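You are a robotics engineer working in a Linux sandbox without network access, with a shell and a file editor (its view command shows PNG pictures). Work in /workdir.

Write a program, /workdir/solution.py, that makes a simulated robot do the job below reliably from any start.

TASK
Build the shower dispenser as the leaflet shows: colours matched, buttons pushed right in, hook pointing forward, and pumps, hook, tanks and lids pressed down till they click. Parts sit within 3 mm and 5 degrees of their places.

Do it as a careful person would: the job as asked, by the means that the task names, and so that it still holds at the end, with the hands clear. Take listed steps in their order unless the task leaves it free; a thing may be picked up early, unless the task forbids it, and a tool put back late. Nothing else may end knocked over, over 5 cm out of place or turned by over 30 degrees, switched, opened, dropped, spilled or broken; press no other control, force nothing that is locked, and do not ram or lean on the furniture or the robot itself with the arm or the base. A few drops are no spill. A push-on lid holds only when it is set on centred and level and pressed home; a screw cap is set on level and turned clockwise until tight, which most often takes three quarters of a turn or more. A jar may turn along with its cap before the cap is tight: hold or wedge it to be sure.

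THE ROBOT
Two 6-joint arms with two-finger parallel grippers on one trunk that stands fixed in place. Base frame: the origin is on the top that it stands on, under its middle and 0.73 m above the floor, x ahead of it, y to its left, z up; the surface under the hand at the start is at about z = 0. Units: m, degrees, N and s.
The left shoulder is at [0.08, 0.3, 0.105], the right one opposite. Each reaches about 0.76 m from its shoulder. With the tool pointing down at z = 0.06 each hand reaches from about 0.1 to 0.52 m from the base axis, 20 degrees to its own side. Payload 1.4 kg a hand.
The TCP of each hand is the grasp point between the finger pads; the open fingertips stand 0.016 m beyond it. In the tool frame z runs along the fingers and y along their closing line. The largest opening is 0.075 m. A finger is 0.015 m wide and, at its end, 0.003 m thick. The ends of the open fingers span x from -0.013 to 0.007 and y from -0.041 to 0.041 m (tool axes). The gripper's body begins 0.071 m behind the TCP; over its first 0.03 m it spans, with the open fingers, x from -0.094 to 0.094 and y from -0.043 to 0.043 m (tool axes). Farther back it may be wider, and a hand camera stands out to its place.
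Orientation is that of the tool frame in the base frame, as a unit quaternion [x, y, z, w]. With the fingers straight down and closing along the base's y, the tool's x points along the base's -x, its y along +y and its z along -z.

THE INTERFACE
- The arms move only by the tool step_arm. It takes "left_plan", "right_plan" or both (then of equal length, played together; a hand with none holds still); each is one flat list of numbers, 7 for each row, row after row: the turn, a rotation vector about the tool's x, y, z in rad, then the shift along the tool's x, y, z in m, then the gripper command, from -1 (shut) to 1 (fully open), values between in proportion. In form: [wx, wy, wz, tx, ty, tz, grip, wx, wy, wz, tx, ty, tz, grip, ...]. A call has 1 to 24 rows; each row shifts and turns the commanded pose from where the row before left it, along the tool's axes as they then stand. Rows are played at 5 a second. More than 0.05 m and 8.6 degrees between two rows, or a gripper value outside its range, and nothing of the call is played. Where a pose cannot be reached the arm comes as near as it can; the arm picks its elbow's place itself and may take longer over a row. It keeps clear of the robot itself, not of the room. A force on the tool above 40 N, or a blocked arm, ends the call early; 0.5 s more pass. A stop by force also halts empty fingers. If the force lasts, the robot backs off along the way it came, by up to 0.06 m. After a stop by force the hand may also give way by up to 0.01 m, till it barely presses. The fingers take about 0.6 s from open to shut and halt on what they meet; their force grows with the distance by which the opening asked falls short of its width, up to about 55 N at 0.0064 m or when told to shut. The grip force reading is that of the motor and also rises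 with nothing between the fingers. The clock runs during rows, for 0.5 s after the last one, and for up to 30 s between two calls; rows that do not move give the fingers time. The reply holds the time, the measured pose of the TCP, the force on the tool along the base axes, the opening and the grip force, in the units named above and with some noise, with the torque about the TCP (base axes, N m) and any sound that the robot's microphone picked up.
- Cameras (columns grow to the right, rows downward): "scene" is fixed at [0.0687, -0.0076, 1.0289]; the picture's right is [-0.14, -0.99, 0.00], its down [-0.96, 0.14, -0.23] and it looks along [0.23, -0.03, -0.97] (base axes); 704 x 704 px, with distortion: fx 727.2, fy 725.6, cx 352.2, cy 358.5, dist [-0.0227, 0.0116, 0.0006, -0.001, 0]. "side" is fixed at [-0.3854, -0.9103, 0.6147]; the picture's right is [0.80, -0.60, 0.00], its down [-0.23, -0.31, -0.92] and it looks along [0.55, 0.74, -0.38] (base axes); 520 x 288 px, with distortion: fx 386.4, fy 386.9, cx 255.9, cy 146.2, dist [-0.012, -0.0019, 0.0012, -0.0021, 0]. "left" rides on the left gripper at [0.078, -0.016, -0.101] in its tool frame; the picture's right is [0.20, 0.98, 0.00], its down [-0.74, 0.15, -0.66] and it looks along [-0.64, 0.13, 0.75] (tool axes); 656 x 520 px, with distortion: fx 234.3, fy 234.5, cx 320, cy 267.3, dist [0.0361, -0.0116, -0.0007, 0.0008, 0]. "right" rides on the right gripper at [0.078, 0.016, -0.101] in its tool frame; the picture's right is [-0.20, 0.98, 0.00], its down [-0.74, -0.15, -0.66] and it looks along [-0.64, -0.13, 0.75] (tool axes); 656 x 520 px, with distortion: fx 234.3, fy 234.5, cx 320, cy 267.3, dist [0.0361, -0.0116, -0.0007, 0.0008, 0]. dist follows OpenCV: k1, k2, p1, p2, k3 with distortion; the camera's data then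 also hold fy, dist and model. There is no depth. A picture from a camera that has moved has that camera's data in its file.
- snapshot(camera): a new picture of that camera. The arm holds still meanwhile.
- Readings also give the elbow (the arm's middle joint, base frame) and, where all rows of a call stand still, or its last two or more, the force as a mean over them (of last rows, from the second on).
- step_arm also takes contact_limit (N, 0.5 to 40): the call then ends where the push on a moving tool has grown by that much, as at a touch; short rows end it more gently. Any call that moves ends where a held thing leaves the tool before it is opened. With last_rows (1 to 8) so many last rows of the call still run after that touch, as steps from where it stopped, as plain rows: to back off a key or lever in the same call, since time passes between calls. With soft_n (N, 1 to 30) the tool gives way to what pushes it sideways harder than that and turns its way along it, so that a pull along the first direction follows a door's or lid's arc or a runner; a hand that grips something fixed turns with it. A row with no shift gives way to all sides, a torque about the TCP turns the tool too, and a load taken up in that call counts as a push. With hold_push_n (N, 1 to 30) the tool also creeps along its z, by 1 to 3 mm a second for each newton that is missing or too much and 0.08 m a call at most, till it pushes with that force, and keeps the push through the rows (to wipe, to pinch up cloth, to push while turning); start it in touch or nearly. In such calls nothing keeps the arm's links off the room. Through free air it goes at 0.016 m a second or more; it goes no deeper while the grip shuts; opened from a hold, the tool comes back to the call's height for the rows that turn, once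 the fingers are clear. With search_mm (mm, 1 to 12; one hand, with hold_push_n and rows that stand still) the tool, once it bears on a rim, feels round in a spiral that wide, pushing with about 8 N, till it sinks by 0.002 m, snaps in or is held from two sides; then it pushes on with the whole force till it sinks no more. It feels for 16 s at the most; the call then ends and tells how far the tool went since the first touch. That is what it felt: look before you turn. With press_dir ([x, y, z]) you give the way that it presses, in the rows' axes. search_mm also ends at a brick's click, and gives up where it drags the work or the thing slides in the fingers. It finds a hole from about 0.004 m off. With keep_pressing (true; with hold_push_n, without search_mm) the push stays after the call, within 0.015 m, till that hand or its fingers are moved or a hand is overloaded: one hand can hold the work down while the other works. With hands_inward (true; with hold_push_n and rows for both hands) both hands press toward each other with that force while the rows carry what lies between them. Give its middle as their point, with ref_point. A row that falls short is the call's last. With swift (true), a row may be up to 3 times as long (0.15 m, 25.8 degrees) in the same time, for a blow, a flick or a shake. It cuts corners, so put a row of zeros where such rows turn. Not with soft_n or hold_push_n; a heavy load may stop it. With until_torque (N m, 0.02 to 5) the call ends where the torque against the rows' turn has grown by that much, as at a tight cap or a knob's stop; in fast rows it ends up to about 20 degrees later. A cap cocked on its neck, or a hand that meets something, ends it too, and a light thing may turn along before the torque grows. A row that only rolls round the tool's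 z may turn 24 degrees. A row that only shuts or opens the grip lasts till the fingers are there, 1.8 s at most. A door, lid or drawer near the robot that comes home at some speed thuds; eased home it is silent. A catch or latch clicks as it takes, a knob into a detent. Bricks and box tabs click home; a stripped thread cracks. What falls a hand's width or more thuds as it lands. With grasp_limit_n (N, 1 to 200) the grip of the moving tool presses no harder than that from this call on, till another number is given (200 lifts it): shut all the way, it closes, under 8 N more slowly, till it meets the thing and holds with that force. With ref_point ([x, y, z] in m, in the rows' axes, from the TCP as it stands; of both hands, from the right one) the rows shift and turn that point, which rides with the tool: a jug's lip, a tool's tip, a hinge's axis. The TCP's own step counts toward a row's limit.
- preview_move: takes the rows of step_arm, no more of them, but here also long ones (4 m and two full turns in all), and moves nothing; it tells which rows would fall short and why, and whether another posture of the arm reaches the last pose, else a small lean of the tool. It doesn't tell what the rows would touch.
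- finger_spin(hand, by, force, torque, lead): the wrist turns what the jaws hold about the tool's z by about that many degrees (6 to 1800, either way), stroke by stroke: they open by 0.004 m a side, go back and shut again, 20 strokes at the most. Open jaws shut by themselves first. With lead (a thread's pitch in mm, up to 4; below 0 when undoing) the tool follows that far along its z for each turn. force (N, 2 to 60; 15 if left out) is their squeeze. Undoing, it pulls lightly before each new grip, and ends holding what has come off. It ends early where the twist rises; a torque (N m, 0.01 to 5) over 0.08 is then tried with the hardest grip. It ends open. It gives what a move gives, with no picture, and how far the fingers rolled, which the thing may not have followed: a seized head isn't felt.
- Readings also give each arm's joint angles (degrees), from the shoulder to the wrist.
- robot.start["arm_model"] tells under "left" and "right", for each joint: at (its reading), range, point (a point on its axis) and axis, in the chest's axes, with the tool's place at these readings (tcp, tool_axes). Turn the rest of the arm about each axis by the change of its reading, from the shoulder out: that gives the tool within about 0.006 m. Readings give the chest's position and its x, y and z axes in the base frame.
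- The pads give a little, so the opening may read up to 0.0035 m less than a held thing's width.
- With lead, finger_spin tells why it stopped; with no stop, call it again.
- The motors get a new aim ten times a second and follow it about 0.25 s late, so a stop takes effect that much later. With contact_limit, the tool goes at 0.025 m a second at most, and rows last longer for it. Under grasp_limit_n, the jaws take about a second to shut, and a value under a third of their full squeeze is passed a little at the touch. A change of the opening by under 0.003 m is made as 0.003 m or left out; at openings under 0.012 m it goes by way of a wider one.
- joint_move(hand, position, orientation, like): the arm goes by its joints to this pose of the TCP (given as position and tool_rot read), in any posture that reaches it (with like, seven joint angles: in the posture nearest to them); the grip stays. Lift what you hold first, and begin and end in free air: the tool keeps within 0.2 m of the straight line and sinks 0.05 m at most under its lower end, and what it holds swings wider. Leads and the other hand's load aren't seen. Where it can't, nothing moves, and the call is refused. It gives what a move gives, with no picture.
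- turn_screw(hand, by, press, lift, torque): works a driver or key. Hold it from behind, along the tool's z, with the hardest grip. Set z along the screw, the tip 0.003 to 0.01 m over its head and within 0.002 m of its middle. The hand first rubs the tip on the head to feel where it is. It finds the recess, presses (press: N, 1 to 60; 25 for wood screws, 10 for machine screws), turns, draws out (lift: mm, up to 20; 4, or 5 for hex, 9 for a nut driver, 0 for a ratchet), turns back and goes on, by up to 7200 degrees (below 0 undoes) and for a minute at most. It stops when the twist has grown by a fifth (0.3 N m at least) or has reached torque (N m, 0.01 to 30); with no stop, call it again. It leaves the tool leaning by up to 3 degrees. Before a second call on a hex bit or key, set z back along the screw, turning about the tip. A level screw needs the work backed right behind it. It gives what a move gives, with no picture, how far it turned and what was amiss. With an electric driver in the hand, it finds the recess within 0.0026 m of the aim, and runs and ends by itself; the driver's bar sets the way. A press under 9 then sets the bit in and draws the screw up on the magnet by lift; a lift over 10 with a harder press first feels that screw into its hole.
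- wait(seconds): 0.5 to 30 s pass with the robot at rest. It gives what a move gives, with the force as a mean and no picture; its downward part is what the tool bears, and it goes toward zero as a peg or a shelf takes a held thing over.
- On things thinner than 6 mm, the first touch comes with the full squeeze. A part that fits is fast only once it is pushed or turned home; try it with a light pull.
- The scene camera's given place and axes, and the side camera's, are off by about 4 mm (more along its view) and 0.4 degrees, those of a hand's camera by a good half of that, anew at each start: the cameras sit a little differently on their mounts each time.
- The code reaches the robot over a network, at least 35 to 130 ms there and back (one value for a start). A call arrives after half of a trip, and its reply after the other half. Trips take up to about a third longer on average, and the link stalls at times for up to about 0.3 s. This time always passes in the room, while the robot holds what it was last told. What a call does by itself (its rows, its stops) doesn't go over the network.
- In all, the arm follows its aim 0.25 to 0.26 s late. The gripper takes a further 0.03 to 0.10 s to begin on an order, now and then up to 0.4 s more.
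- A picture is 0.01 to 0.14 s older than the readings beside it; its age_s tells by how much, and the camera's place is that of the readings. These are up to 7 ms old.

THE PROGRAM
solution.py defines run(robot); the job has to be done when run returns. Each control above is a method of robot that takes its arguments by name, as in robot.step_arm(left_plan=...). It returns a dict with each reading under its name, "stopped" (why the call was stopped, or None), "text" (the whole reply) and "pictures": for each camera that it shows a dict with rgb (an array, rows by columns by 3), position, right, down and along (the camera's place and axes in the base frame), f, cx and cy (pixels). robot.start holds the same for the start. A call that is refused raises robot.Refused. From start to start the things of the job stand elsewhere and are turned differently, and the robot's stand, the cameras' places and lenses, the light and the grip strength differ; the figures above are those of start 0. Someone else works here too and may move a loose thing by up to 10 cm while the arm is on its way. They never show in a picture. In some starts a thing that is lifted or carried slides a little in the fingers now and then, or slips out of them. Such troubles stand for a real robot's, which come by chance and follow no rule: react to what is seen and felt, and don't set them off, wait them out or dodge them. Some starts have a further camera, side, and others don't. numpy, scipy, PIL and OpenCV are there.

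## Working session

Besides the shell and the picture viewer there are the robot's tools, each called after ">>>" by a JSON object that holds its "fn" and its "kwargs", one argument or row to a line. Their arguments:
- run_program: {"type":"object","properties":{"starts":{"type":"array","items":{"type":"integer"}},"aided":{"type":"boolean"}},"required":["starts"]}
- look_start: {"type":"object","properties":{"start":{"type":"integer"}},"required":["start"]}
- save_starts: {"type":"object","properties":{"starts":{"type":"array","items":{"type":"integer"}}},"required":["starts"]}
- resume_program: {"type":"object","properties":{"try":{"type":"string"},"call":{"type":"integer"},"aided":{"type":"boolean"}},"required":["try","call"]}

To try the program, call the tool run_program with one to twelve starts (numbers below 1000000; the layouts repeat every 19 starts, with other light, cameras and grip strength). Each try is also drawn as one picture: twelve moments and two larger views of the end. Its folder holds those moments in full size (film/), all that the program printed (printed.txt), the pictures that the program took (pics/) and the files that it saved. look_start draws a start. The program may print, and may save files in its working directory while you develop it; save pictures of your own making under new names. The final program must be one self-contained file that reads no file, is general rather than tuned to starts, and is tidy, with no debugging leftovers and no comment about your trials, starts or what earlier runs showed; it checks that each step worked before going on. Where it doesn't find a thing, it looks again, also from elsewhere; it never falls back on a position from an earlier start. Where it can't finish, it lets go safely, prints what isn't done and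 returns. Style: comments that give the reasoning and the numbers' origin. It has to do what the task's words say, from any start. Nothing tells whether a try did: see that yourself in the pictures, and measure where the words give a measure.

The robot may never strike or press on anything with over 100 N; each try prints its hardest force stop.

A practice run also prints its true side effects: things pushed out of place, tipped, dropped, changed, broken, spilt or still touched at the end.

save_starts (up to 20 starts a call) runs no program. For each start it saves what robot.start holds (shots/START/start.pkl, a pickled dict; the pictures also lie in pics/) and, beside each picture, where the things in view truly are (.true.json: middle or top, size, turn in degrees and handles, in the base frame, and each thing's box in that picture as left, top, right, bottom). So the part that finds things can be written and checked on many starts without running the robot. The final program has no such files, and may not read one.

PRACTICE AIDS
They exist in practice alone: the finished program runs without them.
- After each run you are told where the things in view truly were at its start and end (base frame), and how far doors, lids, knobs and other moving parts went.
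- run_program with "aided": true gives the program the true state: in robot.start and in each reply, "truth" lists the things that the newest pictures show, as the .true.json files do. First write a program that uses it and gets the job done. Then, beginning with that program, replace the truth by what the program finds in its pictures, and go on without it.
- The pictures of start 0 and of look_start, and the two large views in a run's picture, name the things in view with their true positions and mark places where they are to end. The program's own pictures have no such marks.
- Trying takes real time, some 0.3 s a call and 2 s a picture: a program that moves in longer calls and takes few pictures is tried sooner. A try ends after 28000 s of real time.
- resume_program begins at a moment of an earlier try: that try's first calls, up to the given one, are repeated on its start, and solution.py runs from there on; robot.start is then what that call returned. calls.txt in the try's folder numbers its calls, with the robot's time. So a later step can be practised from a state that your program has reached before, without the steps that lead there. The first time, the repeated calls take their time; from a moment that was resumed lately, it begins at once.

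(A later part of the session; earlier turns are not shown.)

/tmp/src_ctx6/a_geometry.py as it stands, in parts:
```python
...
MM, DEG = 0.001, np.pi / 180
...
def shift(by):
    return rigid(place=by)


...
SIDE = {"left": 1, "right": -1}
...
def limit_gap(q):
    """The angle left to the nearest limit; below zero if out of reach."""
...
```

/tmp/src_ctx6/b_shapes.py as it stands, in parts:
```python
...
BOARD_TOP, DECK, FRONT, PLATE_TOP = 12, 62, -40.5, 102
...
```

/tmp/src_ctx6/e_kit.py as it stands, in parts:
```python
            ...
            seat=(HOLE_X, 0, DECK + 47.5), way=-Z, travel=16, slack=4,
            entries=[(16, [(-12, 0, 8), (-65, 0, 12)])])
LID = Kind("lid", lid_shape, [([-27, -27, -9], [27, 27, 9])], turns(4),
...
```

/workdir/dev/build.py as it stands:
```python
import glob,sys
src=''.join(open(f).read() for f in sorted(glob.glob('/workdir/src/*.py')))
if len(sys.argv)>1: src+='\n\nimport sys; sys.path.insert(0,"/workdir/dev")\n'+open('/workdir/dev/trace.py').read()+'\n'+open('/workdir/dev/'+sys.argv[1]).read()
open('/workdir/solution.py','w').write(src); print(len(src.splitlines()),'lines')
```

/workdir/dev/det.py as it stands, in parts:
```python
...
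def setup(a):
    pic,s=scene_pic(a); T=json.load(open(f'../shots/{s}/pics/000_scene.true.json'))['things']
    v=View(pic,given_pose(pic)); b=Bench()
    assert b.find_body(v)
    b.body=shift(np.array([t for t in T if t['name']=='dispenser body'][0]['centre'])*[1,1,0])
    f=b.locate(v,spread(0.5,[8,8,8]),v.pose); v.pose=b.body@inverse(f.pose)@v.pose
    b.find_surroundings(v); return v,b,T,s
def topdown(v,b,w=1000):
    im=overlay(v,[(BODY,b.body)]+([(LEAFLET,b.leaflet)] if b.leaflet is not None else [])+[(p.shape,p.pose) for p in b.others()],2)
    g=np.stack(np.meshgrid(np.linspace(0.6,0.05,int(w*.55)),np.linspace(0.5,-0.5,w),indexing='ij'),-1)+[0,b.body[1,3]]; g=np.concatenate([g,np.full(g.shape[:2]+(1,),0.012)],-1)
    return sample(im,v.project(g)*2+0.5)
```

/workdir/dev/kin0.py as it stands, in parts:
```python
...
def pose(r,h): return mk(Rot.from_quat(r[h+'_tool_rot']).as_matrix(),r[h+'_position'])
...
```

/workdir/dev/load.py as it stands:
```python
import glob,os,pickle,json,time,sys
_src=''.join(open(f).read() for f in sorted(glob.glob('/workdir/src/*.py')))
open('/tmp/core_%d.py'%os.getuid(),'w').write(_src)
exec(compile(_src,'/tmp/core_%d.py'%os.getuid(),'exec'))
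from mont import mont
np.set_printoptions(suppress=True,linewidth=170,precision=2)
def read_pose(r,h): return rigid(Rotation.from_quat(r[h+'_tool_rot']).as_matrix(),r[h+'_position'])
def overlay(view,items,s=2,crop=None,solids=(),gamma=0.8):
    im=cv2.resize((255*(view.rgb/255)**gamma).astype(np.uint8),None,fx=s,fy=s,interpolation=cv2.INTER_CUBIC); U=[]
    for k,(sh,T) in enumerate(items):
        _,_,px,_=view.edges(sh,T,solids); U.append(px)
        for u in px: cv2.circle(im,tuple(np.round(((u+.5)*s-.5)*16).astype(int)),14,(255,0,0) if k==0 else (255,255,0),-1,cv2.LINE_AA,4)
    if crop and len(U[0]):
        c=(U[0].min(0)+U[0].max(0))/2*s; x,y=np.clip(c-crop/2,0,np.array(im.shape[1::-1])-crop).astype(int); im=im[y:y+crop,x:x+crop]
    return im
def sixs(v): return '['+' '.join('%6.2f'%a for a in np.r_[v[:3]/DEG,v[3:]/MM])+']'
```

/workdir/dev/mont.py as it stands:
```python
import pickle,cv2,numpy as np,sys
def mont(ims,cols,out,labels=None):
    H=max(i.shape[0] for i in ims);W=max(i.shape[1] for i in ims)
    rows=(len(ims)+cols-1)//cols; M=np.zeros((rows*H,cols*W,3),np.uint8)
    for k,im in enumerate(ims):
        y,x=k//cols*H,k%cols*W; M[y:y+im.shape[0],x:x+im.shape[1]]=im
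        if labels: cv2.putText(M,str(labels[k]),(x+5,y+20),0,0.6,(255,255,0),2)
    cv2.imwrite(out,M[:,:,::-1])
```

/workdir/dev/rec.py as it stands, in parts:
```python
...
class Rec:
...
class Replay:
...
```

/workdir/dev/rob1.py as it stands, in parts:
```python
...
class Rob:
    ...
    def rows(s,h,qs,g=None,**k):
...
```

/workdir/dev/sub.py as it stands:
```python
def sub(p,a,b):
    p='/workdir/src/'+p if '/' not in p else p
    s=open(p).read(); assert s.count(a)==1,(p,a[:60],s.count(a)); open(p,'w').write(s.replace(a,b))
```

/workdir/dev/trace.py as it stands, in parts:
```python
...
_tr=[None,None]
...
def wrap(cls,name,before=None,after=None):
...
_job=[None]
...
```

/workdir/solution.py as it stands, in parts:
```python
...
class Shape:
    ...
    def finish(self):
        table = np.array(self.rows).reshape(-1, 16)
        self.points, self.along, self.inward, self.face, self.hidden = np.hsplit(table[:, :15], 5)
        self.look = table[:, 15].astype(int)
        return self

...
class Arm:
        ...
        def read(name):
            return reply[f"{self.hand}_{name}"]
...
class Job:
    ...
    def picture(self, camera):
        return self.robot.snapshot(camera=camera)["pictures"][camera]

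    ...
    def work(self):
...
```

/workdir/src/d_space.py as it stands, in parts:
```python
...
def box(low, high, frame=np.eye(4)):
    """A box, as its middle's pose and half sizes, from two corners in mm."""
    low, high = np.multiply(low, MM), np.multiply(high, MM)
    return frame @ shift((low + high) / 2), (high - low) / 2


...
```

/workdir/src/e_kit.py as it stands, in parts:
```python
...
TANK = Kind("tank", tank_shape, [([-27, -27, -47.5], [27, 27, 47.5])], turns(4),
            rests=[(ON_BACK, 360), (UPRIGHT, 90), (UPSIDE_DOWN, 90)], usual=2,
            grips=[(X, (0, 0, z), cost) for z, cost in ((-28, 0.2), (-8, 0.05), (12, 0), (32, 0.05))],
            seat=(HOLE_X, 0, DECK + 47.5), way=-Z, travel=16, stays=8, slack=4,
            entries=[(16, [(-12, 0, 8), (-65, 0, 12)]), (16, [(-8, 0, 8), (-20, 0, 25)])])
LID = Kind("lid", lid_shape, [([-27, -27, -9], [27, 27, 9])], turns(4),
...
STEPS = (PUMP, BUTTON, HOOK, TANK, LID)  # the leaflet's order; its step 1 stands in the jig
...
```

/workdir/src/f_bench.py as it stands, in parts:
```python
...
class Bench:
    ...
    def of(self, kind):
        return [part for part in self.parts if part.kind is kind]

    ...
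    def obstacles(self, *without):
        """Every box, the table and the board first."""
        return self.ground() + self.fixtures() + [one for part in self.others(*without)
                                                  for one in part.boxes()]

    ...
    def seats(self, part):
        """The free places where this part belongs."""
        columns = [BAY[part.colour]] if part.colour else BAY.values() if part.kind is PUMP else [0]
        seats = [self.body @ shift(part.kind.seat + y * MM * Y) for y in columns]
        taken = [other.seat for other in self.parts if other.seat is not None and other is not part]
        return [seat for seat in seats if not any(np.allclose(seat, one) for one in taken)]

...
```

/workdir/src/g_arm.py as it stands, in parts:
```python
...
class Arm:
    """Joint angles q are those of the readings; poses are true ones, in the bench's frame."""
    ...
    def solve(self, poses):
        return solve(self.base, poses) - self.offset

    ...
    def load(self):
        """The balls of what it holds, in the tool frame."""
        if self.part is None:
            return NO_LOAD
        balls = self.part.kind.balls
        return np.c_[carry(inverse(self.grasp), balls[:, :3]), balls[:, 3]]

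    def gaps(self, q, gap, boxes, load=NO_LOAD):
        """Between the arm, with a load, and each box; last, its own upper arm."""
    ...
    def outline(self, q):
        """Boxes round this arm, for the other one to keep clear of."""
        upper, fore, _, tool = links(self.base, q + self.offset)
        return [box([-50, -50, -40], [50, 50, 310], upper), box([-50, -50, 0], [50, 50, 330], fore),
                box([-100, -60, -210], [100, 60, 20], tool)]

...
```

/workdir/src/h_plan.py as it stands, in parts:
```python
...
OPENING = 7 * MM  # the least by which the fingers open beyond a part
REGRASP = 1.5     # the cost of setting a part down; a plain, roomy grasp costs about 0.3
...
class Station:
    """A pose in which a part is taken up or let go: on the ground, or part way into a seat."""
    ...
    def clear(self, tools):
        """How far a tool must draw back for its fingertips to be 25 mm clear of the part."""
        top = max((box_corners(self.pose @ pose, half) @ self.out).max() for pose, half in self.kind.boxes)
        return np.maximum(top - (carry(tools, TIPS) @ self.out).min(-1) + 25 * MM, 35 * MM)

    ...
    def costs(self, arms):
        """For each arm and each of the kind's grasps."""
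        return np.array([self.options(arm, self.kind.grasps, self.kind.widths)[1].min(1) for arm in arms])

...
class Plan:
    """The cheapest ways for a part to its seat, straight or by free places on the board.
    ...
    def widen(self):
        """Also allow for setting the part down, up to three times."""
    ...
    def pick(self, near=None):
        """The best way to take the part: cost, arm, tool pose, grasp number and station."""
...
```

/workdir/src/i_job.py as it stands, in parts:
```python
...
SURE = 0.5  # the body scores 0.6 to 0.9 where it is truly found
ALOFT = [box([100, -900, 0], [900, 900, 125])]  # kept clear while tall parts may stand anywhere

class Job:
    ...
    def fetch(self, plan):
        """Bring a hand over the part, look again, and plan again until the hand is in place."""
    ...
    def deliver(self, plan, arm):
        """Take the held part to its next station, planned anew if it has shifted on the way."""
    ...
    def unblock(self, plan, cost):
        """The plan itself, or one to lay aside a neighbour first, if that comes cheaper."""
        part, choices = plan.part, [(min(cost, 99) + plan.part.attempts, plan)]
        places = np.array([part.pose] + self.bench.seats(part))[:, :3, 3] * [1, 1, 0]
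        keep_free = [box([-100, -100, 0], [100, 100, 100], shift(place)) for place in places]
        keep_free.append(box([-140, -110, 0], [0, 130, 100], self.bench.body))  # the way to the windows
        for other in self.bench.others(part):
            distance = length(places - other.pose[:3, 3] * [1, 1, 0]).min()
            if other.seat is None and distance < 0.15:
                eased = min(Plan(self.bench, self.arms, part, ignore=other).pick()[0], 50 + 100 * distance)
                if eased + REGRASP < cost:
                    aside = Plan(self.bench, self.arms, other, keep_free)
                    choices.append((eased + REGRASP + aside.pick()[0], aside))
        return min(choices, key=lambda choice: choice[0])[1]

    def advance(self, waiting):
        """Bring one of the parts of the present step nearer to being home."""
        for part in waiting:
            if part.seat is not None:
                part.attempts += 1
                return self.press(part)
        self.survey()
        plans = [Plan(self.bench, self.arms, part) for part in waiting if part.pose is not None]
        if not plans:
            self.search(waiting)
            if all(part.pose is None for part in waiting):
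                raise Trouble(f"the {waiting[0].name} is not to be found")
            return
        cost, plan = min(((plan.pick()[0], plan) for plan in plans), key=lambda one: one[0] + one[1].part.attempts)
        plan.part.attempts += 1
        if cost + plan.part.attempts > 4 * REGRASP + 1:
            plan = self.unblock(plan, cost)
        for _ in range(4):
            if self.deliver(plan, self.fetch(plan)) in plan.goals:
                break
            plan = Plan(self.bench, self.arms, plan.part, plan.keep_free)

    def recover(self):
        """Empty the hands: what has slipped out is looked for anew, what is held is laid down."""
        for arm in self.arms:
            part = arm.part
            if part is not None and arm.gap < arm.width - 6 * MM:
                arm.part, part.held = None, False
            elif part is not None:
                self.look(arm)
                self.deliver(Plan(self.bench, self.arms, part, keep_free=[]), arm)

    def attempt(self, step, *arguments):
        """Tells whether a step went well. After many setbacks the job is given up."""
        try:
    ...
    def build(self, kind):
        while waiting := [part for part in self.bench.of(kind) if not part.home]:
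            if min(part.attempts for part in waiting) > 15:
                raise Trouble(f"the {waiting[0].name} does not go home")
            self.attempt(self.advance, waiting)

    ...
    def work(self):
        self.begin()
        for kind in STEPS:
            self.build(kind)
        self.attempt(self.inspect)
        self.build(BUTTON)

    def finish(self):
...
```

```bash
cd /workdir/dev; python3 t37.py TANK s | sed 's/  */ /g' | grep -v "0.012\|0.038"; python3 t37.py BUTTON s | sed 's/  */ /g' | head -3; cat > t47.py <<'E'
from det import *
class Fake:
    start=pickle.load(open('../shots/0/start.pkl','rb'))
arms=[Arm(Fake,h) for h in SIDE]
for a,o in zip(arms,arms[::-1]): a.neighbour=o.outline(o.parked)
ims=[]
for a,name in (('../runs/015_start9','green button'),('../runs/015_start16','green tank')):
    v,b,T,s=setup(a)
    for p,P in zip(b.parts,pickle.load(open('/tmp/bench_%s.pkl'%a.split('/')[-1],'rb'))): p.pose=P
    p=[p for p in b.parts if p.name==name][0]
    here=Station(p.kind,p.pose,b.obstacles(p)); print(name,p.pose[:3,3],p.pose[2,:3],here.costs(arms).min(1),Plan(b,arms,p).held.min(1))
    ims.append(topdown(v,b,900))
mont(ims,2,'../v/a.png',[9,16])
E
python3 t47.py
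```

```text
0.268 0.062 blue l 0.6 e0 n25 z[-0. -0.6 -0.8] x[-0. -0.8 0.6] ray 7 lim 13 own 70
0.268 0.062 pink l 0.8 e0 n10 z[ 0. -0.5 -0.9] x[ 0. 0.9 -0.5] ray 54 lim 24 own 112 | r 0.8 e0 n7 z[ 0. 0.5 -0.9] x[-0. -0.9 -0.5] ray 55 lim 29 own 174
0.268 0.062 green l 0.7 e0 n4 z[ 0. -0.5 -0.9] x[ 0. 0.9 -0.5] ray 54 lim 28 own 142 | r 0.7 e0 n16 z[ 0. 0.5 -0.9] x[-0. -0.9 -0.5] ray 55 lim 29 own 151
0.318 0.062 blue l 0.5 e0 n25 z[-0. -0.6 -0.8] x[-0. -0.8 0.6] ray 7 lim 17 own 112
0.318 0.062 pink l 0.9 e0 n10 z[ 0. -0.5 -0.9] x[ 0. 0.9 -0.5] ray 54 lim 22 own 140 | r 0.9 e0 n7 z[ 0. 0.5 -0.9] x[-0. -0.9 -0.5] ray 55 lim 25 own 179
0.318 0.062 green l 0.8 e0 n4 z[ 0. -0.5 -0.9] x[ 0. 0.9 -0.5] ray 54 lim 26 own 161 | r 0.8 e0 n16 z[ 0. 0.5 -0.9] x[-0. -0.9 -0.5] ray 55 lim 26 own 167
0.318 -0.088 blue l 0.8 e0 n16 z[ 0. -0.5 -0.9] x[ 0. 0.9 -0.5] ray 54 lim 26 own 168 | r 0.8 e0 n4 z[ 0. 0.5 -0.9] x[-0. -0.9 -0.5] ray 55 lim 26 own 160
0.318 -0.088 pink l 0.9 e0 n7 z[ 0. -0.5 -0.9] x[ 0. 0.9 -0.5] ray 54 lim 25 own 180 | r 0.9 e0 n10 z[ 0. 0.5 -0.9] x[-0. -0.9 -0.5] ray 55 lim 22 own 139
0.318 -0.088 green r 0.5 e0 n25 z[ 0. 0.6 -0.8] x[0. 0.8 0.6] ray 6 lim 17 own 112
0.318 -0.138 blue l 0.9 e0 n14 z[ 0. -0.5 -0.9] x[ 0. 0.9 -0.5] ray 54 lim 26 own 179 | r 0.9 e0 n4 z[ 0. 0.5 -0.9] x[-0. -0.9 -0.5] ray 55 lim 23 own 143
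0.318 -0.138 pink l 1.0 e0 n5 z[ 0. -0.6 -0.8] x[ 0. 0.8 -0.6] ray 63 lim 39 own 218 | r 1.0 e0 n12 z[ 0. 0.5 -0.9] x[-0. -0.9 -0.5] ray 55 lim 17 own 127
0.318 -0.138 green r 1.2 e0 n18 z[ 0. 0.6 -0.8] x[0. 0.8 0.6] ray 6 lim 6 own 106
0.318 -0.188 blue l 1.0 e0 n12 z[ 0. -0.6 -0.8] x[ 0. 0.8 -0.6] ray 63 lim 40 own 216 | r 1.0 e0 n6 z[ 0. 0.5 -0.9] x[-0. -0.9 -0.5] ray 55 lim 19 own 130
0.318 -0.188 pink l 1.4 e0 n3 z[ 0. -0.8 -0.6] x[ 0. 0.6 -0.8] ray 72 lim 47 own 230 | r 1.6 e0 n13 z[ 0. 0.5 -0.9] x[-0. -0.9 -0.5] ray 55 lim 10 own 123
0.318 -0.188 green r 3.2 e0 n2 z[ 0.3 -0. -0.9] x[-0.9 0. -0.3] ray 46 lim 15 own 75
0.268 0.062 blue l 1.5 e0 n23 z[ 0.8 0. -0.6] x[-0.6 0. -0.8] ray 7 lim 19 own 49 | r 1.5 e0 n30 z[ 0.8 0. -0.6] x[-0.6 0. -0.8] ray 7 lim 20 own 200
0.268 0.062 pink l 4.1 e0 n12 z[ 0.5 -0. -0.9] x[0.9 0. 0.5] ray 90 lim 30 own 109 | r 1.4 e0 n24 z[ 0.8 0. -0.6] x[-0.6 0. -0.8] ray 7 lim 28 own 207
0.268 0.062 green l 4.4 e0 n10 z[ 0.3 -0. -0.9] x[0.9 0. 0.3] ray 100 lim 24 own 178 | r 4.4 e0 n11 z[ 0.3 -0. -0.9] x[0.9 0. 0.3] ray 100 lim 25 own 192
green button [0.17 0.33 0.02] [-0. -0.  1.] [inf inf] [3.06 3.06]
green tank [ 0.45 -0.06  0.04] [-1.  0. -0.] [ inf 0.09] [1.64 0.58]
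```

View /workdir/v/a.png

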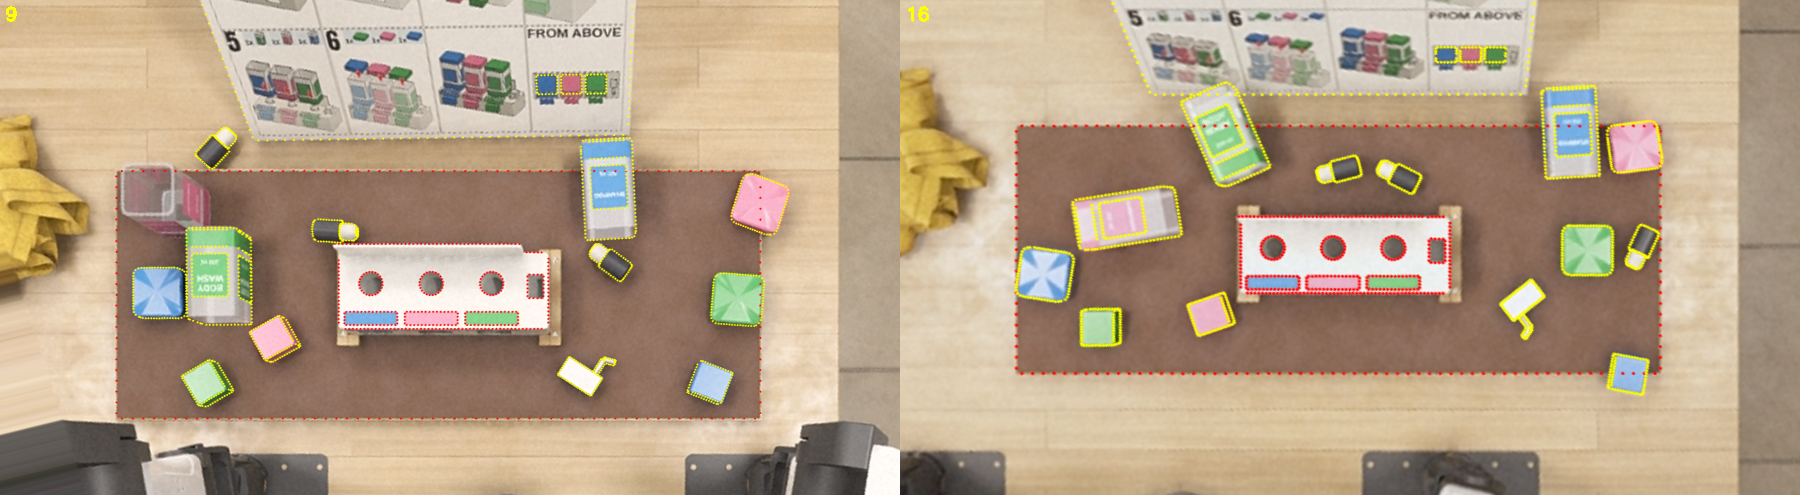

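```bash
cd /workdir/dev; cat > t48.py <<'E'
from det import *
class Fake:
    start=pickle.load(open('../shots/0/start.pkl','rb'))
arms=[Arm(Fake,h) for h in SIDE]
for a,o in zip(arms,arms[::-1]): a.neighbour=o.outline(o.parked)
def get(a,name):
    v,b,T,s=setup(a)
    for p,P in zip(b.parts,pickle.load(open('/tmp/bench_%s.pkl'%a.split('/')[-1],'rb'))): p.pose=P
    return b,[p for p in b.parts if p.name==name][0]
b,p=get('../runs/015_start9','green button')
here=Station(p.kind,p.pose,b.obstacles(p)); arm=arms[0]; k=p.kind
tools=(p.pose@k.twins@k.grasps[:,None]); W=np.broadcast_to(k.widths[:,None],tools.shape[:2])
some=(abs(tools[...,2,1])<0.35)&(tools[...,2,2]<0.1); rows=[]
for t,w in zip(tools[some],W[some]):
    q=arm.solve(shift(np.linspace(0,here.clear(t),4)[:,None]*Z)@t); lg=limit_gap(q).min()
    if lg>-20*DEG:
        g=arm.gaps(q,w+OPENING,here.boxes).min(0); rows.append((min(g[2:].min()/MM,lg/DEG),np.round(t[:3,2],1),np.round(q[0]/DEG),'lim %.0f'%(lg/DEG),'ground %.0f'%(g[:2].min()/MM),'box%d %.0f'%(g[2:-1].argmin()+2,g[2:-1].min()/MM),'own %.0f'%(g[-1]/MM)))
for r in sorted(rows,key=lambda r:-r[0])[:12]: print(*r[1:])
for i,(P,h) in enumerate(here.boxes): print(i,np.round(P[:3,3]/MM),h/MM,end='; ')
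b,p=get('../runs/015_start16','green tank')
for kk in STEPS[:4]:
    for o in b.of(kk):
        if o is not p: o.seat=o.pose=b.seats(o)[0]
pl=Plan(b,arms,p); print('\n',pl.held.min(1),np.isfinite(pl.held).sum(1),[np.round(k,2) for k in p.kind.grasps[np.isfinite(pl.held[1])][:,:3,2:]]); pl.widen(); print(np.isfinite(pl.held).sum(1),pl.pick()[0])
E
python3 t48.py
```

```text
[-0.1  0.1 -1. ] [-14. -20. 145.  62.  -7.  45.] lim 14 ground 4 box11 -0 own 4
[-0. -0. -1.] [ -5. -29. 147.  62.   0.  55.] lim 14 ground 5 box11 10 own -2
[-0.3 -0.2 -0.9] [ 21.  -4. 136.  68.   3.  -9.] lim 10 ground 11 box11 -3 own -6
[-0.3 -0.2 -0.9] [ 21.  -3. 136.  67.   3.  -9.] lim 10 ground 8 box11 -7 own -5
[-0.1 -0.1 -1. ] [ 21.  -8. 136.  62.   2. -10.] lim 15 ground 4 box11 -8 own -0
[ 0.1 -0.2 -1. ] [  8. -36. 149.  63.   9.  67.] lim 12 ground 4 box11 16 own -8
[-0.2  0.3 -0.9] [   5.  -30.  147.   72.  -18. -117.] lim 1 ground 4 box8 20 own -10
[-0.2  0.3 -0.9] [-20. -10. 142.  64. -12.  38.] lim 13 ground 3 box11 -10 own 8
[-0.1 -0.1 -1. ] [ 21.  -7. 137.  60.   2.  -9.] lim 15 ground -1 box11 -10 own 0
[-0.3 -0.2 -0.9] [ 22.   3. 131.  66.   3.  -8.] lim 11 ground 3 box11 -10 own 12
[-0.3 -0.2 -0.9] [ 21.  -2. 136.  66.   3.  -9.] lim 10 ground 3 box11 -10 own -5
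[-0. -0. -1.] [ 17. -28. 145.  63.   0. -14.] lim 16 ground 13 box8 15 own -11
0 [200.   0. -25.] [700. 900.  25.]; 1 [272.  75.   6.] [140. 360.   6.]; 2 [306.  73.  51.] [ 2. 96. 51.]; 3 [268. 167.  10.] [52.5 17.  10. ]; 4 [592.  76.  93.] [ 75. 210. 152.]; 5 [ 0.  0. 55.] [40. 40. 55.]; 6 [-148.    0.  397.] [ 30.  30. 350.]; 7 [ 60. 300.  26.] [ 42. 112.  26.]; 8 [ 60. 300.  50.] [38. 38. 50.]; 9 [  60. -300.   50.] [38. 38. 50.]; 10 [222. 253.  23.] [19. 18. 11.]; 11 [286. 308.  39.] [27.  27.  47.5]; 12 [272. 380.  21.] [27. 27.  9.]; 
 [ inf 3.13] [0 2] [array([[ 0.  ,  0.  ],
       [-0.34,  0.  ],
       [-0.94,  0.04]]), array([[ 0.  ,  0.  ],
       [-0.17,  0.  ],
       [-0.98,  0.04]])]
[127 127] inf
```

```bash
cd /workdir/dev; python3 - <<'E'
from sub import sub
sub('i_job.py','''        keep_free.append(box([-140, -110, 0], [0, 130, 100], self.bench.body))  # the way to the windows
''','''        keep_free.append(box(*WORKSPACE, self.bench.body))
''')
sub('i_job.py','''ALOFT = [box(''','''WORKSPACE = ([-140, -120, 0], [150, 130, 100])  # nothing is laid aside before or behind the body
ALOFT = [box(''')
sub('i_job.py','''            plan = self.unblock(plan, cost)
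        for _ in range(4):
            if self.deliver(plan, self.fetch(plan)) in plan.goals:
                break
            plan = Plan(self.bench, self.arms, plan.part, plan.keep_free)
''','''            plan = self.unblock(plan, cost)
        self.convey(plan)

    def convey(self, plan):
        for _ in range(4):
            if self.deliver(plan, self.fetch(plan)) in plan.goals:
                break
            plan = Plan(self.bench, self.arms, plan.part, plan.keep_free)

    def make_way(self, part):
        """Lay a part aside if the tanks, once they stand, would bar the hands from it."""
        if part.pose is not None and part.seat is None:
            tanks = box([-20, -78, DECK], [35, 104, 170], self.bench.body)
            now, later = (Station(part.kind, part.pose, self.bench.obstacles(part) + more).costs(self.arms).min()
                          for more in ([], [tanks]))
            if later > now + 2 * REGRASP:
                self.convey(Plan(self.bench, self.arms, part, [box(*WORKSPACE, self.bench.body)]))
''')
sub('i_job.py','''        for kind in STEPS:
            self.build(kind)
        self.attempt(self.inspect)''','''        for kind in STEPS:
            for part in 2 * self.bench.parts if kind is TANK else ():  # twice, in case of a setback
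                self.attempt(self.make_way, part)
            self.build(kind)
        self.attempt(self.inspect)''')
sub('e_kit.py','''entries=[(16, [(-12, 0, 8), (-65, 0, 12)]), (16, [(-8, 0, 8), (-20, 0, 25)])])''','''entries=[(16, [(-12, 0, 8), (-65, 0, 12)])])''')
E
cat t18.py; rm -f /tmp/bench_*.pkl; export OMP_NUM_THREADS=1 OPENBLAS_NUM_THREADS=1
(python3 t18.py ../runs/006_start{1,6,14} ../runs/014_start{19,21,22} ../runs/016_start35 ../runs/015_start{4,5,7} > /tmp/o1 2>&1 & python3 t18.py ../runs/015_start{8,9,10,11,12,13,15,16,18} >/tmp/o2 2>&1; wait); cut -c1-260 /tmp/o1 /tmp/o2
```

```text
from det import *
ims=[];lab=[]
for a in sys.argv[1:]:
    v,b,T,s=setup(a); t2=time.time(); b.find_parts(v); o=[]
    for p in b.parts:
        c=match(p,T)
        if p.pose is None: o.append('%s MISSING%s'%(p.name,p.debug)); continue
        d=min([(length(centre(p)-t['centre'])*1000,t['tilt'],t['yaw']) for t in c],default=(99,0,0)); tilt=np.arccos(p.pose[2,2].clip(-1,1))/DEG
        if p.kind is BUTTON and abs((np.arctan2(p.pose[1,0],p.pose[0,0])/DEG-d[2])%180-90)>10: o.append(p.name+' yaw90')
        if d[0]>4 or abs(min(tilt,180-tilt)-min(d[1],180-d[1]))>4 or max(p.debug)<0.5: o.append('%s %.0fmm %.0f/%.0f %s'%(p.name,d[0],tilt,d[1],np.array(p.debug)))
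    print(a.split('/')[-1],'leaf' if b.leaflet is not None else 'NOLEAF',len(b.clutter),'%.1fs'%(time.time()-t2),'; '.join(o))
    ims.append(topdown(v,b,800)); lab.append(s)
mont(ims[:6],2,'../v/a.png',lab[:6])
006_start1 leaf 0 7.8s hook 1mm 90/90 [0.43 0.44]
006_start6 leaf 1 14.3s 
006_start14 leaf 1 13.5s pump MISSING[np.float64(0.42)]
014_start19 leaf 1 7.5s pink button yaw90; pink lid 2mm 12/0 [0.6 0.6]
014_start21 leaf 1 9.4s 
014_start22 leaf 1 9.5s 
016_start35 leaf 1 6.3s pump MISSING[]; pump MISSING[]; blue button MISSING[]; green tank 4mm 90/89 [0.47 0.47]; pink lid 9mm 8/0 [0.63 0.62]
015_start4 leaf 0 9.2s pump 13mm 90/91 [0.8 0.8]
015_start5 leaf 1 7.3s blue button MISSING[]
015_start7 leaf 0 8.1s 
015_start8 leaf 1 12.2s pink button yaw90
015_start9 leaf 1 11.6s pink tank MISSING[np.float64(0.39), np.float64(0.39), np.float64(0.39)]; pink lid 1mm 20/0 [0.68 0.69]
015_start10 leaf 1 10.5s 
015_start11 leaf 1 9.8s pump MISSING[np.float64(0.36)]; green button yaw90; pink lid 4mm 15/0 [0.53 0.56]
015_start12 leaf 0 7.6s pump 14mm 90/89 [0.78 0.78 0.86]; hook MISSING[np.float64(0.37), np.float64(0.37)]; pink button yaw90; pink button 1mm 0/0 [0.44 0.48]; pink tank 5mm 92/90 [0.52 0.52 0.52]; pink lid MISSING[np.float64(0.38), np.float64(0.38)]
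015_start13 leaf 0 10.0s green lid 1mm 5/0 [0.89 0.85]
015_start15 leaf 0 6.9s pink tank 1mm 0/0 [0.43 0.42]; green lid 3mm 13/0 [0.79 0.79]
015_start16 leaf 1 7.9s blue button 3mm 6/0 [0.72 0.79]; pink tank 2mm 90/90 [0.44 0.44]; pink lid 10mm 27/0 [0.61 0.6 ]
015_start18 leaf 1 7.1s 
```

```bash
cd /workdir/dev; cat > x5.py <<'E'
class Cap(BaseException): pass
def _cap(s,*a):
    if s.robot.time>2700: raise Cap()
wrap(Job,'attempt',before=_cap)
def run(robot):
    R=Rec(robot); _tr[:]=[open('trace.txt','w'),R]; job=_job[0]=Job(R); t0=time.time()
    try: job.work(); T('DONE')
    except BaseException: T(traceback.format_exc()); print('failed',traceback.format_exc().splitlines()[-1])
    try: job.finish(); job.picture('scene')
    except BaseException: T(traceback.format_exc())
    T('END real %.0f cpu %.0f'%(time.time()-t0,time.process_time()))
E
python3 build.py x5.py; python3 -m pyflakes ../solution.py 2>&1 | head; cat > t49.py <<'E'
from load import *
import rec,load
exec(open('trace.py').read(),vars(load)); from load import *; from load import _tr,_job
R=rec.Replay('../runs/016_start35'); _tr[:]=[None,R]; load.save_state=lambda *a:None
job=_job[0]=Job(R)
try: job.work()
except BaseException as e: print(repr(e)); traceback.print_exc()
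E
python3 t49.py 2>&1 | tail -12 | cut -c1-200
```

```text
2147 lines
python3.13: No module named pyflakes
    self.give_up("is held up")
    ~~~~~~~~~~~~^^^^^^^^^^^^^^
  File "/tmp/core_1000.py", line 1224, in give_up
    self.take(self.robot.joint_move(hand=self.hand, position=pose[:3, 3].tolist(),
              ~~~~~~~~~~~~~~~~~~~~~^^^^^^^^^^^^^^^^^^^^^^^^^^^^^^^^^^^^^^^^^^^^^^^
                                    orientation=Rotation.from_matrix(pose[:3, :3]).as_quat().tolist()))
                                    ^^^^^^^^^^^^^^^^^^^^^^^^^^^^^^^^^^^^^^^^^^^^^^^^^^^^^^^^^^^^^^^^^^
  File "/workdir/dev/rec.py", line 39, in call
    if nm!=name or set(k)!=set(kk): raise End(f'call {s.n} differs: {nm} {list(kk)} vs {name} {list(k)}')
                                    ^^^^^^^^^^^^^^^^^^^^^^^^^^^^^^^^^^^^^^^^^^^^^^^^^^^^^^^^^^^^^^^^^^^^^
rec.End: call 10 differs: snapshot ['camera'] vs joint_move ['hand', 'position', 'orientation']
End("call 10 differs: snapshot ['camera'] vs joint_move ['hand', 'position', 'orientation']")
```

```bash
cd /workdir/dev; cat > lint.py <<'E'
import ast,sys,glob,builtins,symtable,re
src=''.join(open(f).read() for f in sorted(glob.glob('/workdir/src/*.py'))) if len(sys.argv)<2 else open(sys.argv[1]).read()
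top=symtable.symtable(src,'s','exec'); G={s.get_name() for s in top.get_symbols() if s.is_assigned() or s.is_imported() or s.is_namespace()}|set(dir(builtins))
def walk(t):
    for s in t.get_symbols():
        if s.is_global() and s.is_referenced() and s.get_name() not in G: print('undefined',s.get_name(),'in',t.get_name())
        if t.get_type()=='function' and s.is_local() and not s.is_referenced() and not s.get_name().startswith(('_','.')) and not any(s.get_name() in [x.get_name() for x in c.get_symbols()] for c in t.get_children()): print('unused local',s.get_name(),'in',t.get_name())
    for c in t.get_children(): walk(c)
walk(top)
tree=ast.parse(src); names=[n.id for n in ast.walk(tree) if isinstance(n,ast.Name) and isinstance(n.ctx,ast.Load)]
loads=[n.attr for n in ast.walk(tree) if isinstance(n,ast.Attribute) and isinstance(n.ctx,ast.Load)]
stores={n.attr for n in ast.walk(tree) if isinstance(n,ast.Attribute) and isinstance(n.ctx,ast.Store)}|{n.name for n in ast.walk(tree) if isinstance(n,ast.FunctionDef)}
for g in G-set(dir(builtins))-{'run'}:
    if g not in names: print('unused global',g)
for a in stores:
    if a not in loads and a not in names and not a.startswith('__') and a!='run': print('unused attr',a)
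for n in ast.walk(tree):
    if isinstance(n,ast.Attribute) and isinstance(n.ctx,ast.Load) and isinstance(n.value,ast.Name) and n.value.id in('self','arm','part','kind','plan','station','push','bench','view') and n.attr not in stores|{'score','count'}: print('unknown attr',n.value.id,n.attr,n.lineno)
print('long lines',sum(len(l)>120 for l in src.splitlines()),'of',len(src.splitlines()))
E
python3 lint.py
```

```text
unused local middle in lambda
unused local half in rounded
unused local radius in rounded
unused local z in rounded
unused local angle in rounded
unused local grow in placed
unused local back in placed
unused local pose in sightings
unused local sigma in doubt
unused local points in sweep
unused local k in hand_balls
unused local radius in hand_balls
unused local back in hand_balls
unused local kind in of
unused local without in others
unused local taken in seats
unused local self in costs
unused local arm in boxes
unused local self in hover
unused local self in report
unused attr debug
long lines 0 of 2057
```

>>> {"fn": "run_program", "kwargs": {
  "starts": [35,38,47,41],
  "aided": true
}}

```text
start 35: the program ran to its end; ended at 864 s after 368 calls; force stops 0; side effects: none; picture: runs/017_start35/film.png
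truly, at the start (base frame, m): blue push button middle [0.187, -0.495, 0.023], turned 79.0 degrees; pink push button middle [0.251, -0.036, 0.023], turned -161.0 degrees; green push button middle [0.237, 0.085, 0.023], turned -90.0 degrees; pump unit middle [0.404, -0.242, 0.024], turned 64.0 degrees; blue shampoo tank middle [0.45, -0.429, 0.039], turned 1.0 degrees; blue tank lid middle [0.295, 0.146, 0.021], turned 174.0 degrees; pump unit middle [0.409, -0.176, 0.024], turned 106.0 degrees; pink conditioner tank middle [0.356, 0.051, 0.039], turned -73.0 degrees; pink tank lid middle [0.436, -0.503, 0.021], turned -81.0 degrees; pump unit middle [0.324, -0.509, 0.024], turned 154.0 degrees; green body wash tank middle [0.445, -0.057, 0.04], turned -157.0 degrees; green tank lid middle [0.322, -0.45, 0.021], turned -90.0 degrees; flannel hook middle [0.256, -0.385, 0.02], turned -147.0 degrees; small yellow t-shirt middle [0.407, 0.329, 0.028], its own corners (two of the hem, then the upper outer ends) [[0.344, 0.347, 0.002], [0.373, 0.26, 0.002], [0.403, 0.233, 0.001], [0.363, 0.411, 0.001]], the middle of its top edge [0.507, 0.308, 0.002], 20% lying open; dispenser body middle [0.318, -0.188, 0.057], turned -90.0 degrees; brown work board middle [0.322, -0.175, 0.01], turned -90.0 degrees
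truly, at the end (base frame, m): blue push button middle [0.281, -0.111, 0.037], turned 90.0 degrees; pink push button middle [0.281, -0.174, 0.037], turned -90.0 degrees; green push button middle [0.281, -0.239, 0.037], turned -90.0 degrees; pump unit middle [0.326, -0.175, 0.055], turned 158.0 degrees; blue shampoo tank middle [0.45, -0.429, 0.039], turned 1.0 degrees; blue tank lid middle [0.295, 0.146, 0.021], turned 174.0 degrees; pump unit middle [0.326, -0.239, 0.055], turned 130.0 degrees; pink conditioner tank middle [0.356, 0.051, 0.039], turned -71.0 degrees; pink tank lid middle [0.436, -0.503, 0.021], turned -81.0 degrees; pump unit middle [0.326, -0.111, 0.055], turned 155.0 degrees; green body wash tank middle [0.445, -0.057, 0.039], turned 15.0 degrees; green tank lid middle [0.322, -0.45, 0.021], turned -90.0 degrees; flannel hook middle [0.217, 0.104, 0.02], turned 29.0 degrees
Setback: the hook is not where it was.
failed _pickle.PicklingError: Can't pickle <class '<run_path>.Kind'>: import of module '<run_path>' failed
Not done: hook, blue tank, pink tank, green tank, blue lid, pink lid, green lid.

start 38: the program ran to its end; ended at 982 s after 423 calls; force stops 0; side effects: none; picture: runs/017_start38/film.png
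truly, at the start (base frame, m): blue push button middle [0.257, -0.278, 0.023], turned 70.0 degrees; pink push button middle [0.255, 0.2, 0.023], turned 135.0 degrees; green push button middle [0.196, 0.261, 0.023], turned 82.0 degrees; pump unit middle [0.488, 0.269, 0.012], turned 53.0 degrees; blue shampoo tank middle [0.366, -0.174, 0.039], turned 85.0 degrees; blue tank lid middle [0.31, 0.34, 0.021], turned -80.0 degrees; pump unit middle [0.336, 0.217, 0.024], turned 64.0 degrees; pink conditioner tank middle [0.412, 0.305, 0.06], turned -90.0 degrees; pink tank lid middle [0.448, -0.261, 0.021], turned -148.0 degrees; pump unit middle [0.356, -0.303, 0.024], turned 158.0 degrees; green body wash tank middle [0.408, 0.168, 0.039], turned 168.0 degrees; green tank lid middle [0.322, -0.25, 0.021], turned -90.0 degrees; flannel hook middle [0.242, -0.149, 0.02], turned -110.0 degrees; small yellow t-shirt middle [0.407, 0.529, 0.028], its own corners (two of the hem, then the upper outer ends) [[0.344, 0.547, 0.002], [0.373, 0.46, 0.002], [0.403, 0.433, 0.001], [0.363, 0.611, 0.001]], the middle of its top edge [0.507, 0.508, 0.002], 20% lying open; brown work board middle [0.322, 0.025, 0.01], turned -90.0 degrees; dispenser body middle [0.318, 0.012, 0.057], turned -90.0 degrees
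truly, at the end (base frame, m): blue push button middle [0.281, 0.089, 0.037], turned -90.0 degrees; pink push button middle [0.281, 0.025, 0.037], turned 90.0 degrees; green push button middle [0.281, -0.039, 0.037], turned 90.0 degrees; pump unit middle [0.326, 0.089, 0.055], turned 151.0 degrees; blue shampoo tank middle [0.366, -0.174, 0.039], turned 84.0 degrees; blue tank lid middle [0.31, 0.34, 0.021], turned -80.0 degrees; pump unit middle [0.326, -0.039, 0.055], turned -166.0 degrees; pink conditioner tank middle [0.412, 0.305, 0.06], turned -90.0 degrees; pink tank lid middle [0.448, -0.261, 0.021], turned -148.0 degrees; pump unit middle [0.326, 0.025, 0.055], turned 170.0 degrees; green body wash tank middle [0.408, 0.168, 0.039], turned 168.0 degrees; green tank lid middle [0.322, -0.25, 0.021], turned -90.0 degrees; flannel hook middle [0.242, -0.149, 0.02], turned -110.0 degrees
Setback: the hook is not where it was.
failed _pickle.PicklingError: Can't pickle <class '<run_path>.Kind'>: import of module '<run_path>' failed
Not done: hook, blue tank, pink tank, green tank, blue lid, pink lid, green lid.

start 47: the program ran to its end; ended at 1098 s after 452 calls; force stops 0; side effects: none; picture: runs/017_start47/film.png
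truly, at the start (base frame, m): blue push button middle [0.173, -0.226, 0.023], turned 159.0 degrees; pink push button middle [0.221, 0.253, 0.023], turned 29.0 degrees; green push button middle [0.172, 0.327, 0.023], turned 121.0 degrees; pump unit middle [0.34, 0.186, 0.024], turned -88.0 degrees; blue shampoo tank middle [0.381, -0.113, 0.039], turned 2.0 degrees; blue tank lid middle [0.272, 0.38, 0.021], turned -90.0 degrees; pump unit middle [0.436, 0.32, 0.012], turned -43.0 degrees; pink conditioner tank middle [0.362, 0.355, 0.06], turned -90.0 degrees; pink tank lid middle [0.37, -0.281, 0.021], turned -18.0 degrees; pump unit middle [0.307, -0.115, 0.024], turned 52.0 degrees; green body wash tank middle [0.288, 0.308, 0.039], turned 173.0 degrees; green tank lid middle [0.265, -0.255, 0.021], turned -5.0 degrees; flannel hook middle [0.19, -0.091, 0.02], turned -38.0 degrees; dispenser leaflet middle [0.545, 0.074, 0.133], turned -89.0 degrees; brown work board middle [0.272, 0.075, 0.01], turned -90.0 degrees; dispenser body middle [0.268, 0.062, 0.057], turned -90.0 degrees
truly, at the end (base frame, m): blue push button middle [0.231, 0.139, 0.037], turned -90.0 degrees; pink push button middle [0.231, 0.074, 0.037], turned -90.0 degrees; green push button middle [0.231, 0.01, 0.037], turned -90.0 degrees; pump unit middle [0.276, 0.075, 0.055], turned -172.0 degrees; blue shampoo tank middle [0.381, -0.113, 0.039], turned 0.0 degrees; blue tank lid middle [0.272, 0.38, 0.021], turned -90.0 degrees; pump unit middle [0.276, 0.011, 0.055], turned 168.0 degrees; pink conditioner tank middle [0.255, -0.156, 0.06], turned -150.0 degrees; pink tank lid middle [0.37, -0.281, 0.021], turned -18.0 degrees; pump unit middle [0.276, 0.139, 0.055], turned -151.0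 degrees; green body wash tank middle [0.348, 0.259, 0.039], turned -58.0 degrees; green tank lid middle [0.265, -0.255, 0.021], turned -5.0 degrees; flannel hook middle [0.175, -0.122, 0.02], turned -76.0 degrees; small yellow t-shirt middle [0.357, 0.579, 0.028], its own corners (two of the hem, then the upper outer ends) [[0.294, 0.597, 0.002], [0.323, 0.51, 0.002], [0.353, 0.483, 0.001], [0.313, 0.661, 0.001]], the middle of its top edge [0.457, 0.558, 0.002], 20% lying open
Setback: the hook is not where it was.
failed _pickle.PicklingError: Can't pickle <class '<run_path>.Kind'>: import of module '<run_path>' failed
Not done: hook, blue tank, pink tank, green tank, blue lid, pink lid, green lid.

start 41: the program ran to its end; ended at 1041 s after 421 calls; force stops 0; side effects: none; picture: runs/017_start41/film.png
truly, at the start (base frame, m): blue push button middle [0.226, -0.241, 0.023], turned -123.0 degrees; pink push button middle [0.277, 0.244, 0.023], turned 51.0 degrees; green push button middle [0.198, 0.365, 0.023], turned -33.0 degrees; pump unit middle [0.45, 0.158, 0.024], turned 148.0 degrees; blue shampoo tank middle [0.412, -0.125, 0.06], turned -90.0 degrees; blue tank lid middle [0.305, 0.404, 0.021], turned 13.0 degrees; pump unit middle [0.477, 0.294, 0.017], turned 23.0 degrees; pink conditioner tank middle [0.445, 0.368, 0.039], turned 40.0 degrees; pink tank lid middle [0.451, -0.293, 0.018], turned 179.0 degrees; pump unit middle [0.347, -0.276, 0.024], turned 133.0 degrees; green body wash tank middle [0.369, 0.285, 0.039], turned 175.0 degrees; green tank lid middle [0.335, -0.153, 0.021], turned -134.0 degrees; flannel hook middle [0.235, -0.136, 0.02], turned 91.0 degrees; dispenser body middle [0.318, 0.062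, 0.057], turned -90.0 degrees; brown work board middle [0.322, 0.075, 0.01], turned -90.0 degrees; small yellow t-shirt middle [0.407, 0.579, 0.028], its own corners (two of the hem, then the upper outer ends) [[0.344, 0.597, 0.002], [0.373, 0.51, 0.002], [0.403, 0.483, 0.001], [0.363, 0.661, 0.001]], the middle of its top edge [0.507, 0.558, 0.002], 20% lying open
truly, at the end (base frame, m): blue push button middle [0.281, 0.138, 0.037], turned -90.0 degrees; pink push button middle [0.281, 0.075, 0.037], turned 90.0 degrees; green push button middle [0.281, 0.01, 0.037], turned 90.0 degrees; pump unit middle [0.326, 0.011, 0.055], turned 153.0 degrees; blue shampoo tank middle [0.412, -0.125, 0.06], turned -90.0 degrees; blue tank lid middle [0.305, 0.404, 0.021], turned 13.0 degrees; pump unit middle [0.326, 0.075, 0.055], turned 121.0 degrees; pink conditioner tank middle [0.445, 0.368, 0.039], turned 41.0 degrees; pink tank lid middle [0.45, -0.292, 0.019], turned 180.0 degrees; pump unit middle [0.326, 0.139, 0.055], turned -163.0 degrees; green body wash tank middle [0.369, 0.285, 0.039], turned 175.0 degrees; green tank lid middle [0.335, -0.153, 0.021], turned -134.0 degrees; flannel hook middle [0.222, -0.119, 0.02], turned -42.0 degrees
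truly, parts that move: teal gift box inner wall turns from 90 (shut) to 0 (open) degrees: -0 at the start, -0 to -0 on the way, -0 at the end
Setback: the hook is not where it was.
failed _pickle.PicklingError: Can't pickle <class '<run_path>.Kind'>: import of module '<run_path>' failed
Not done: hook, blue tank, pink tank, green tank, blue lid, pink lid, green lid.
```

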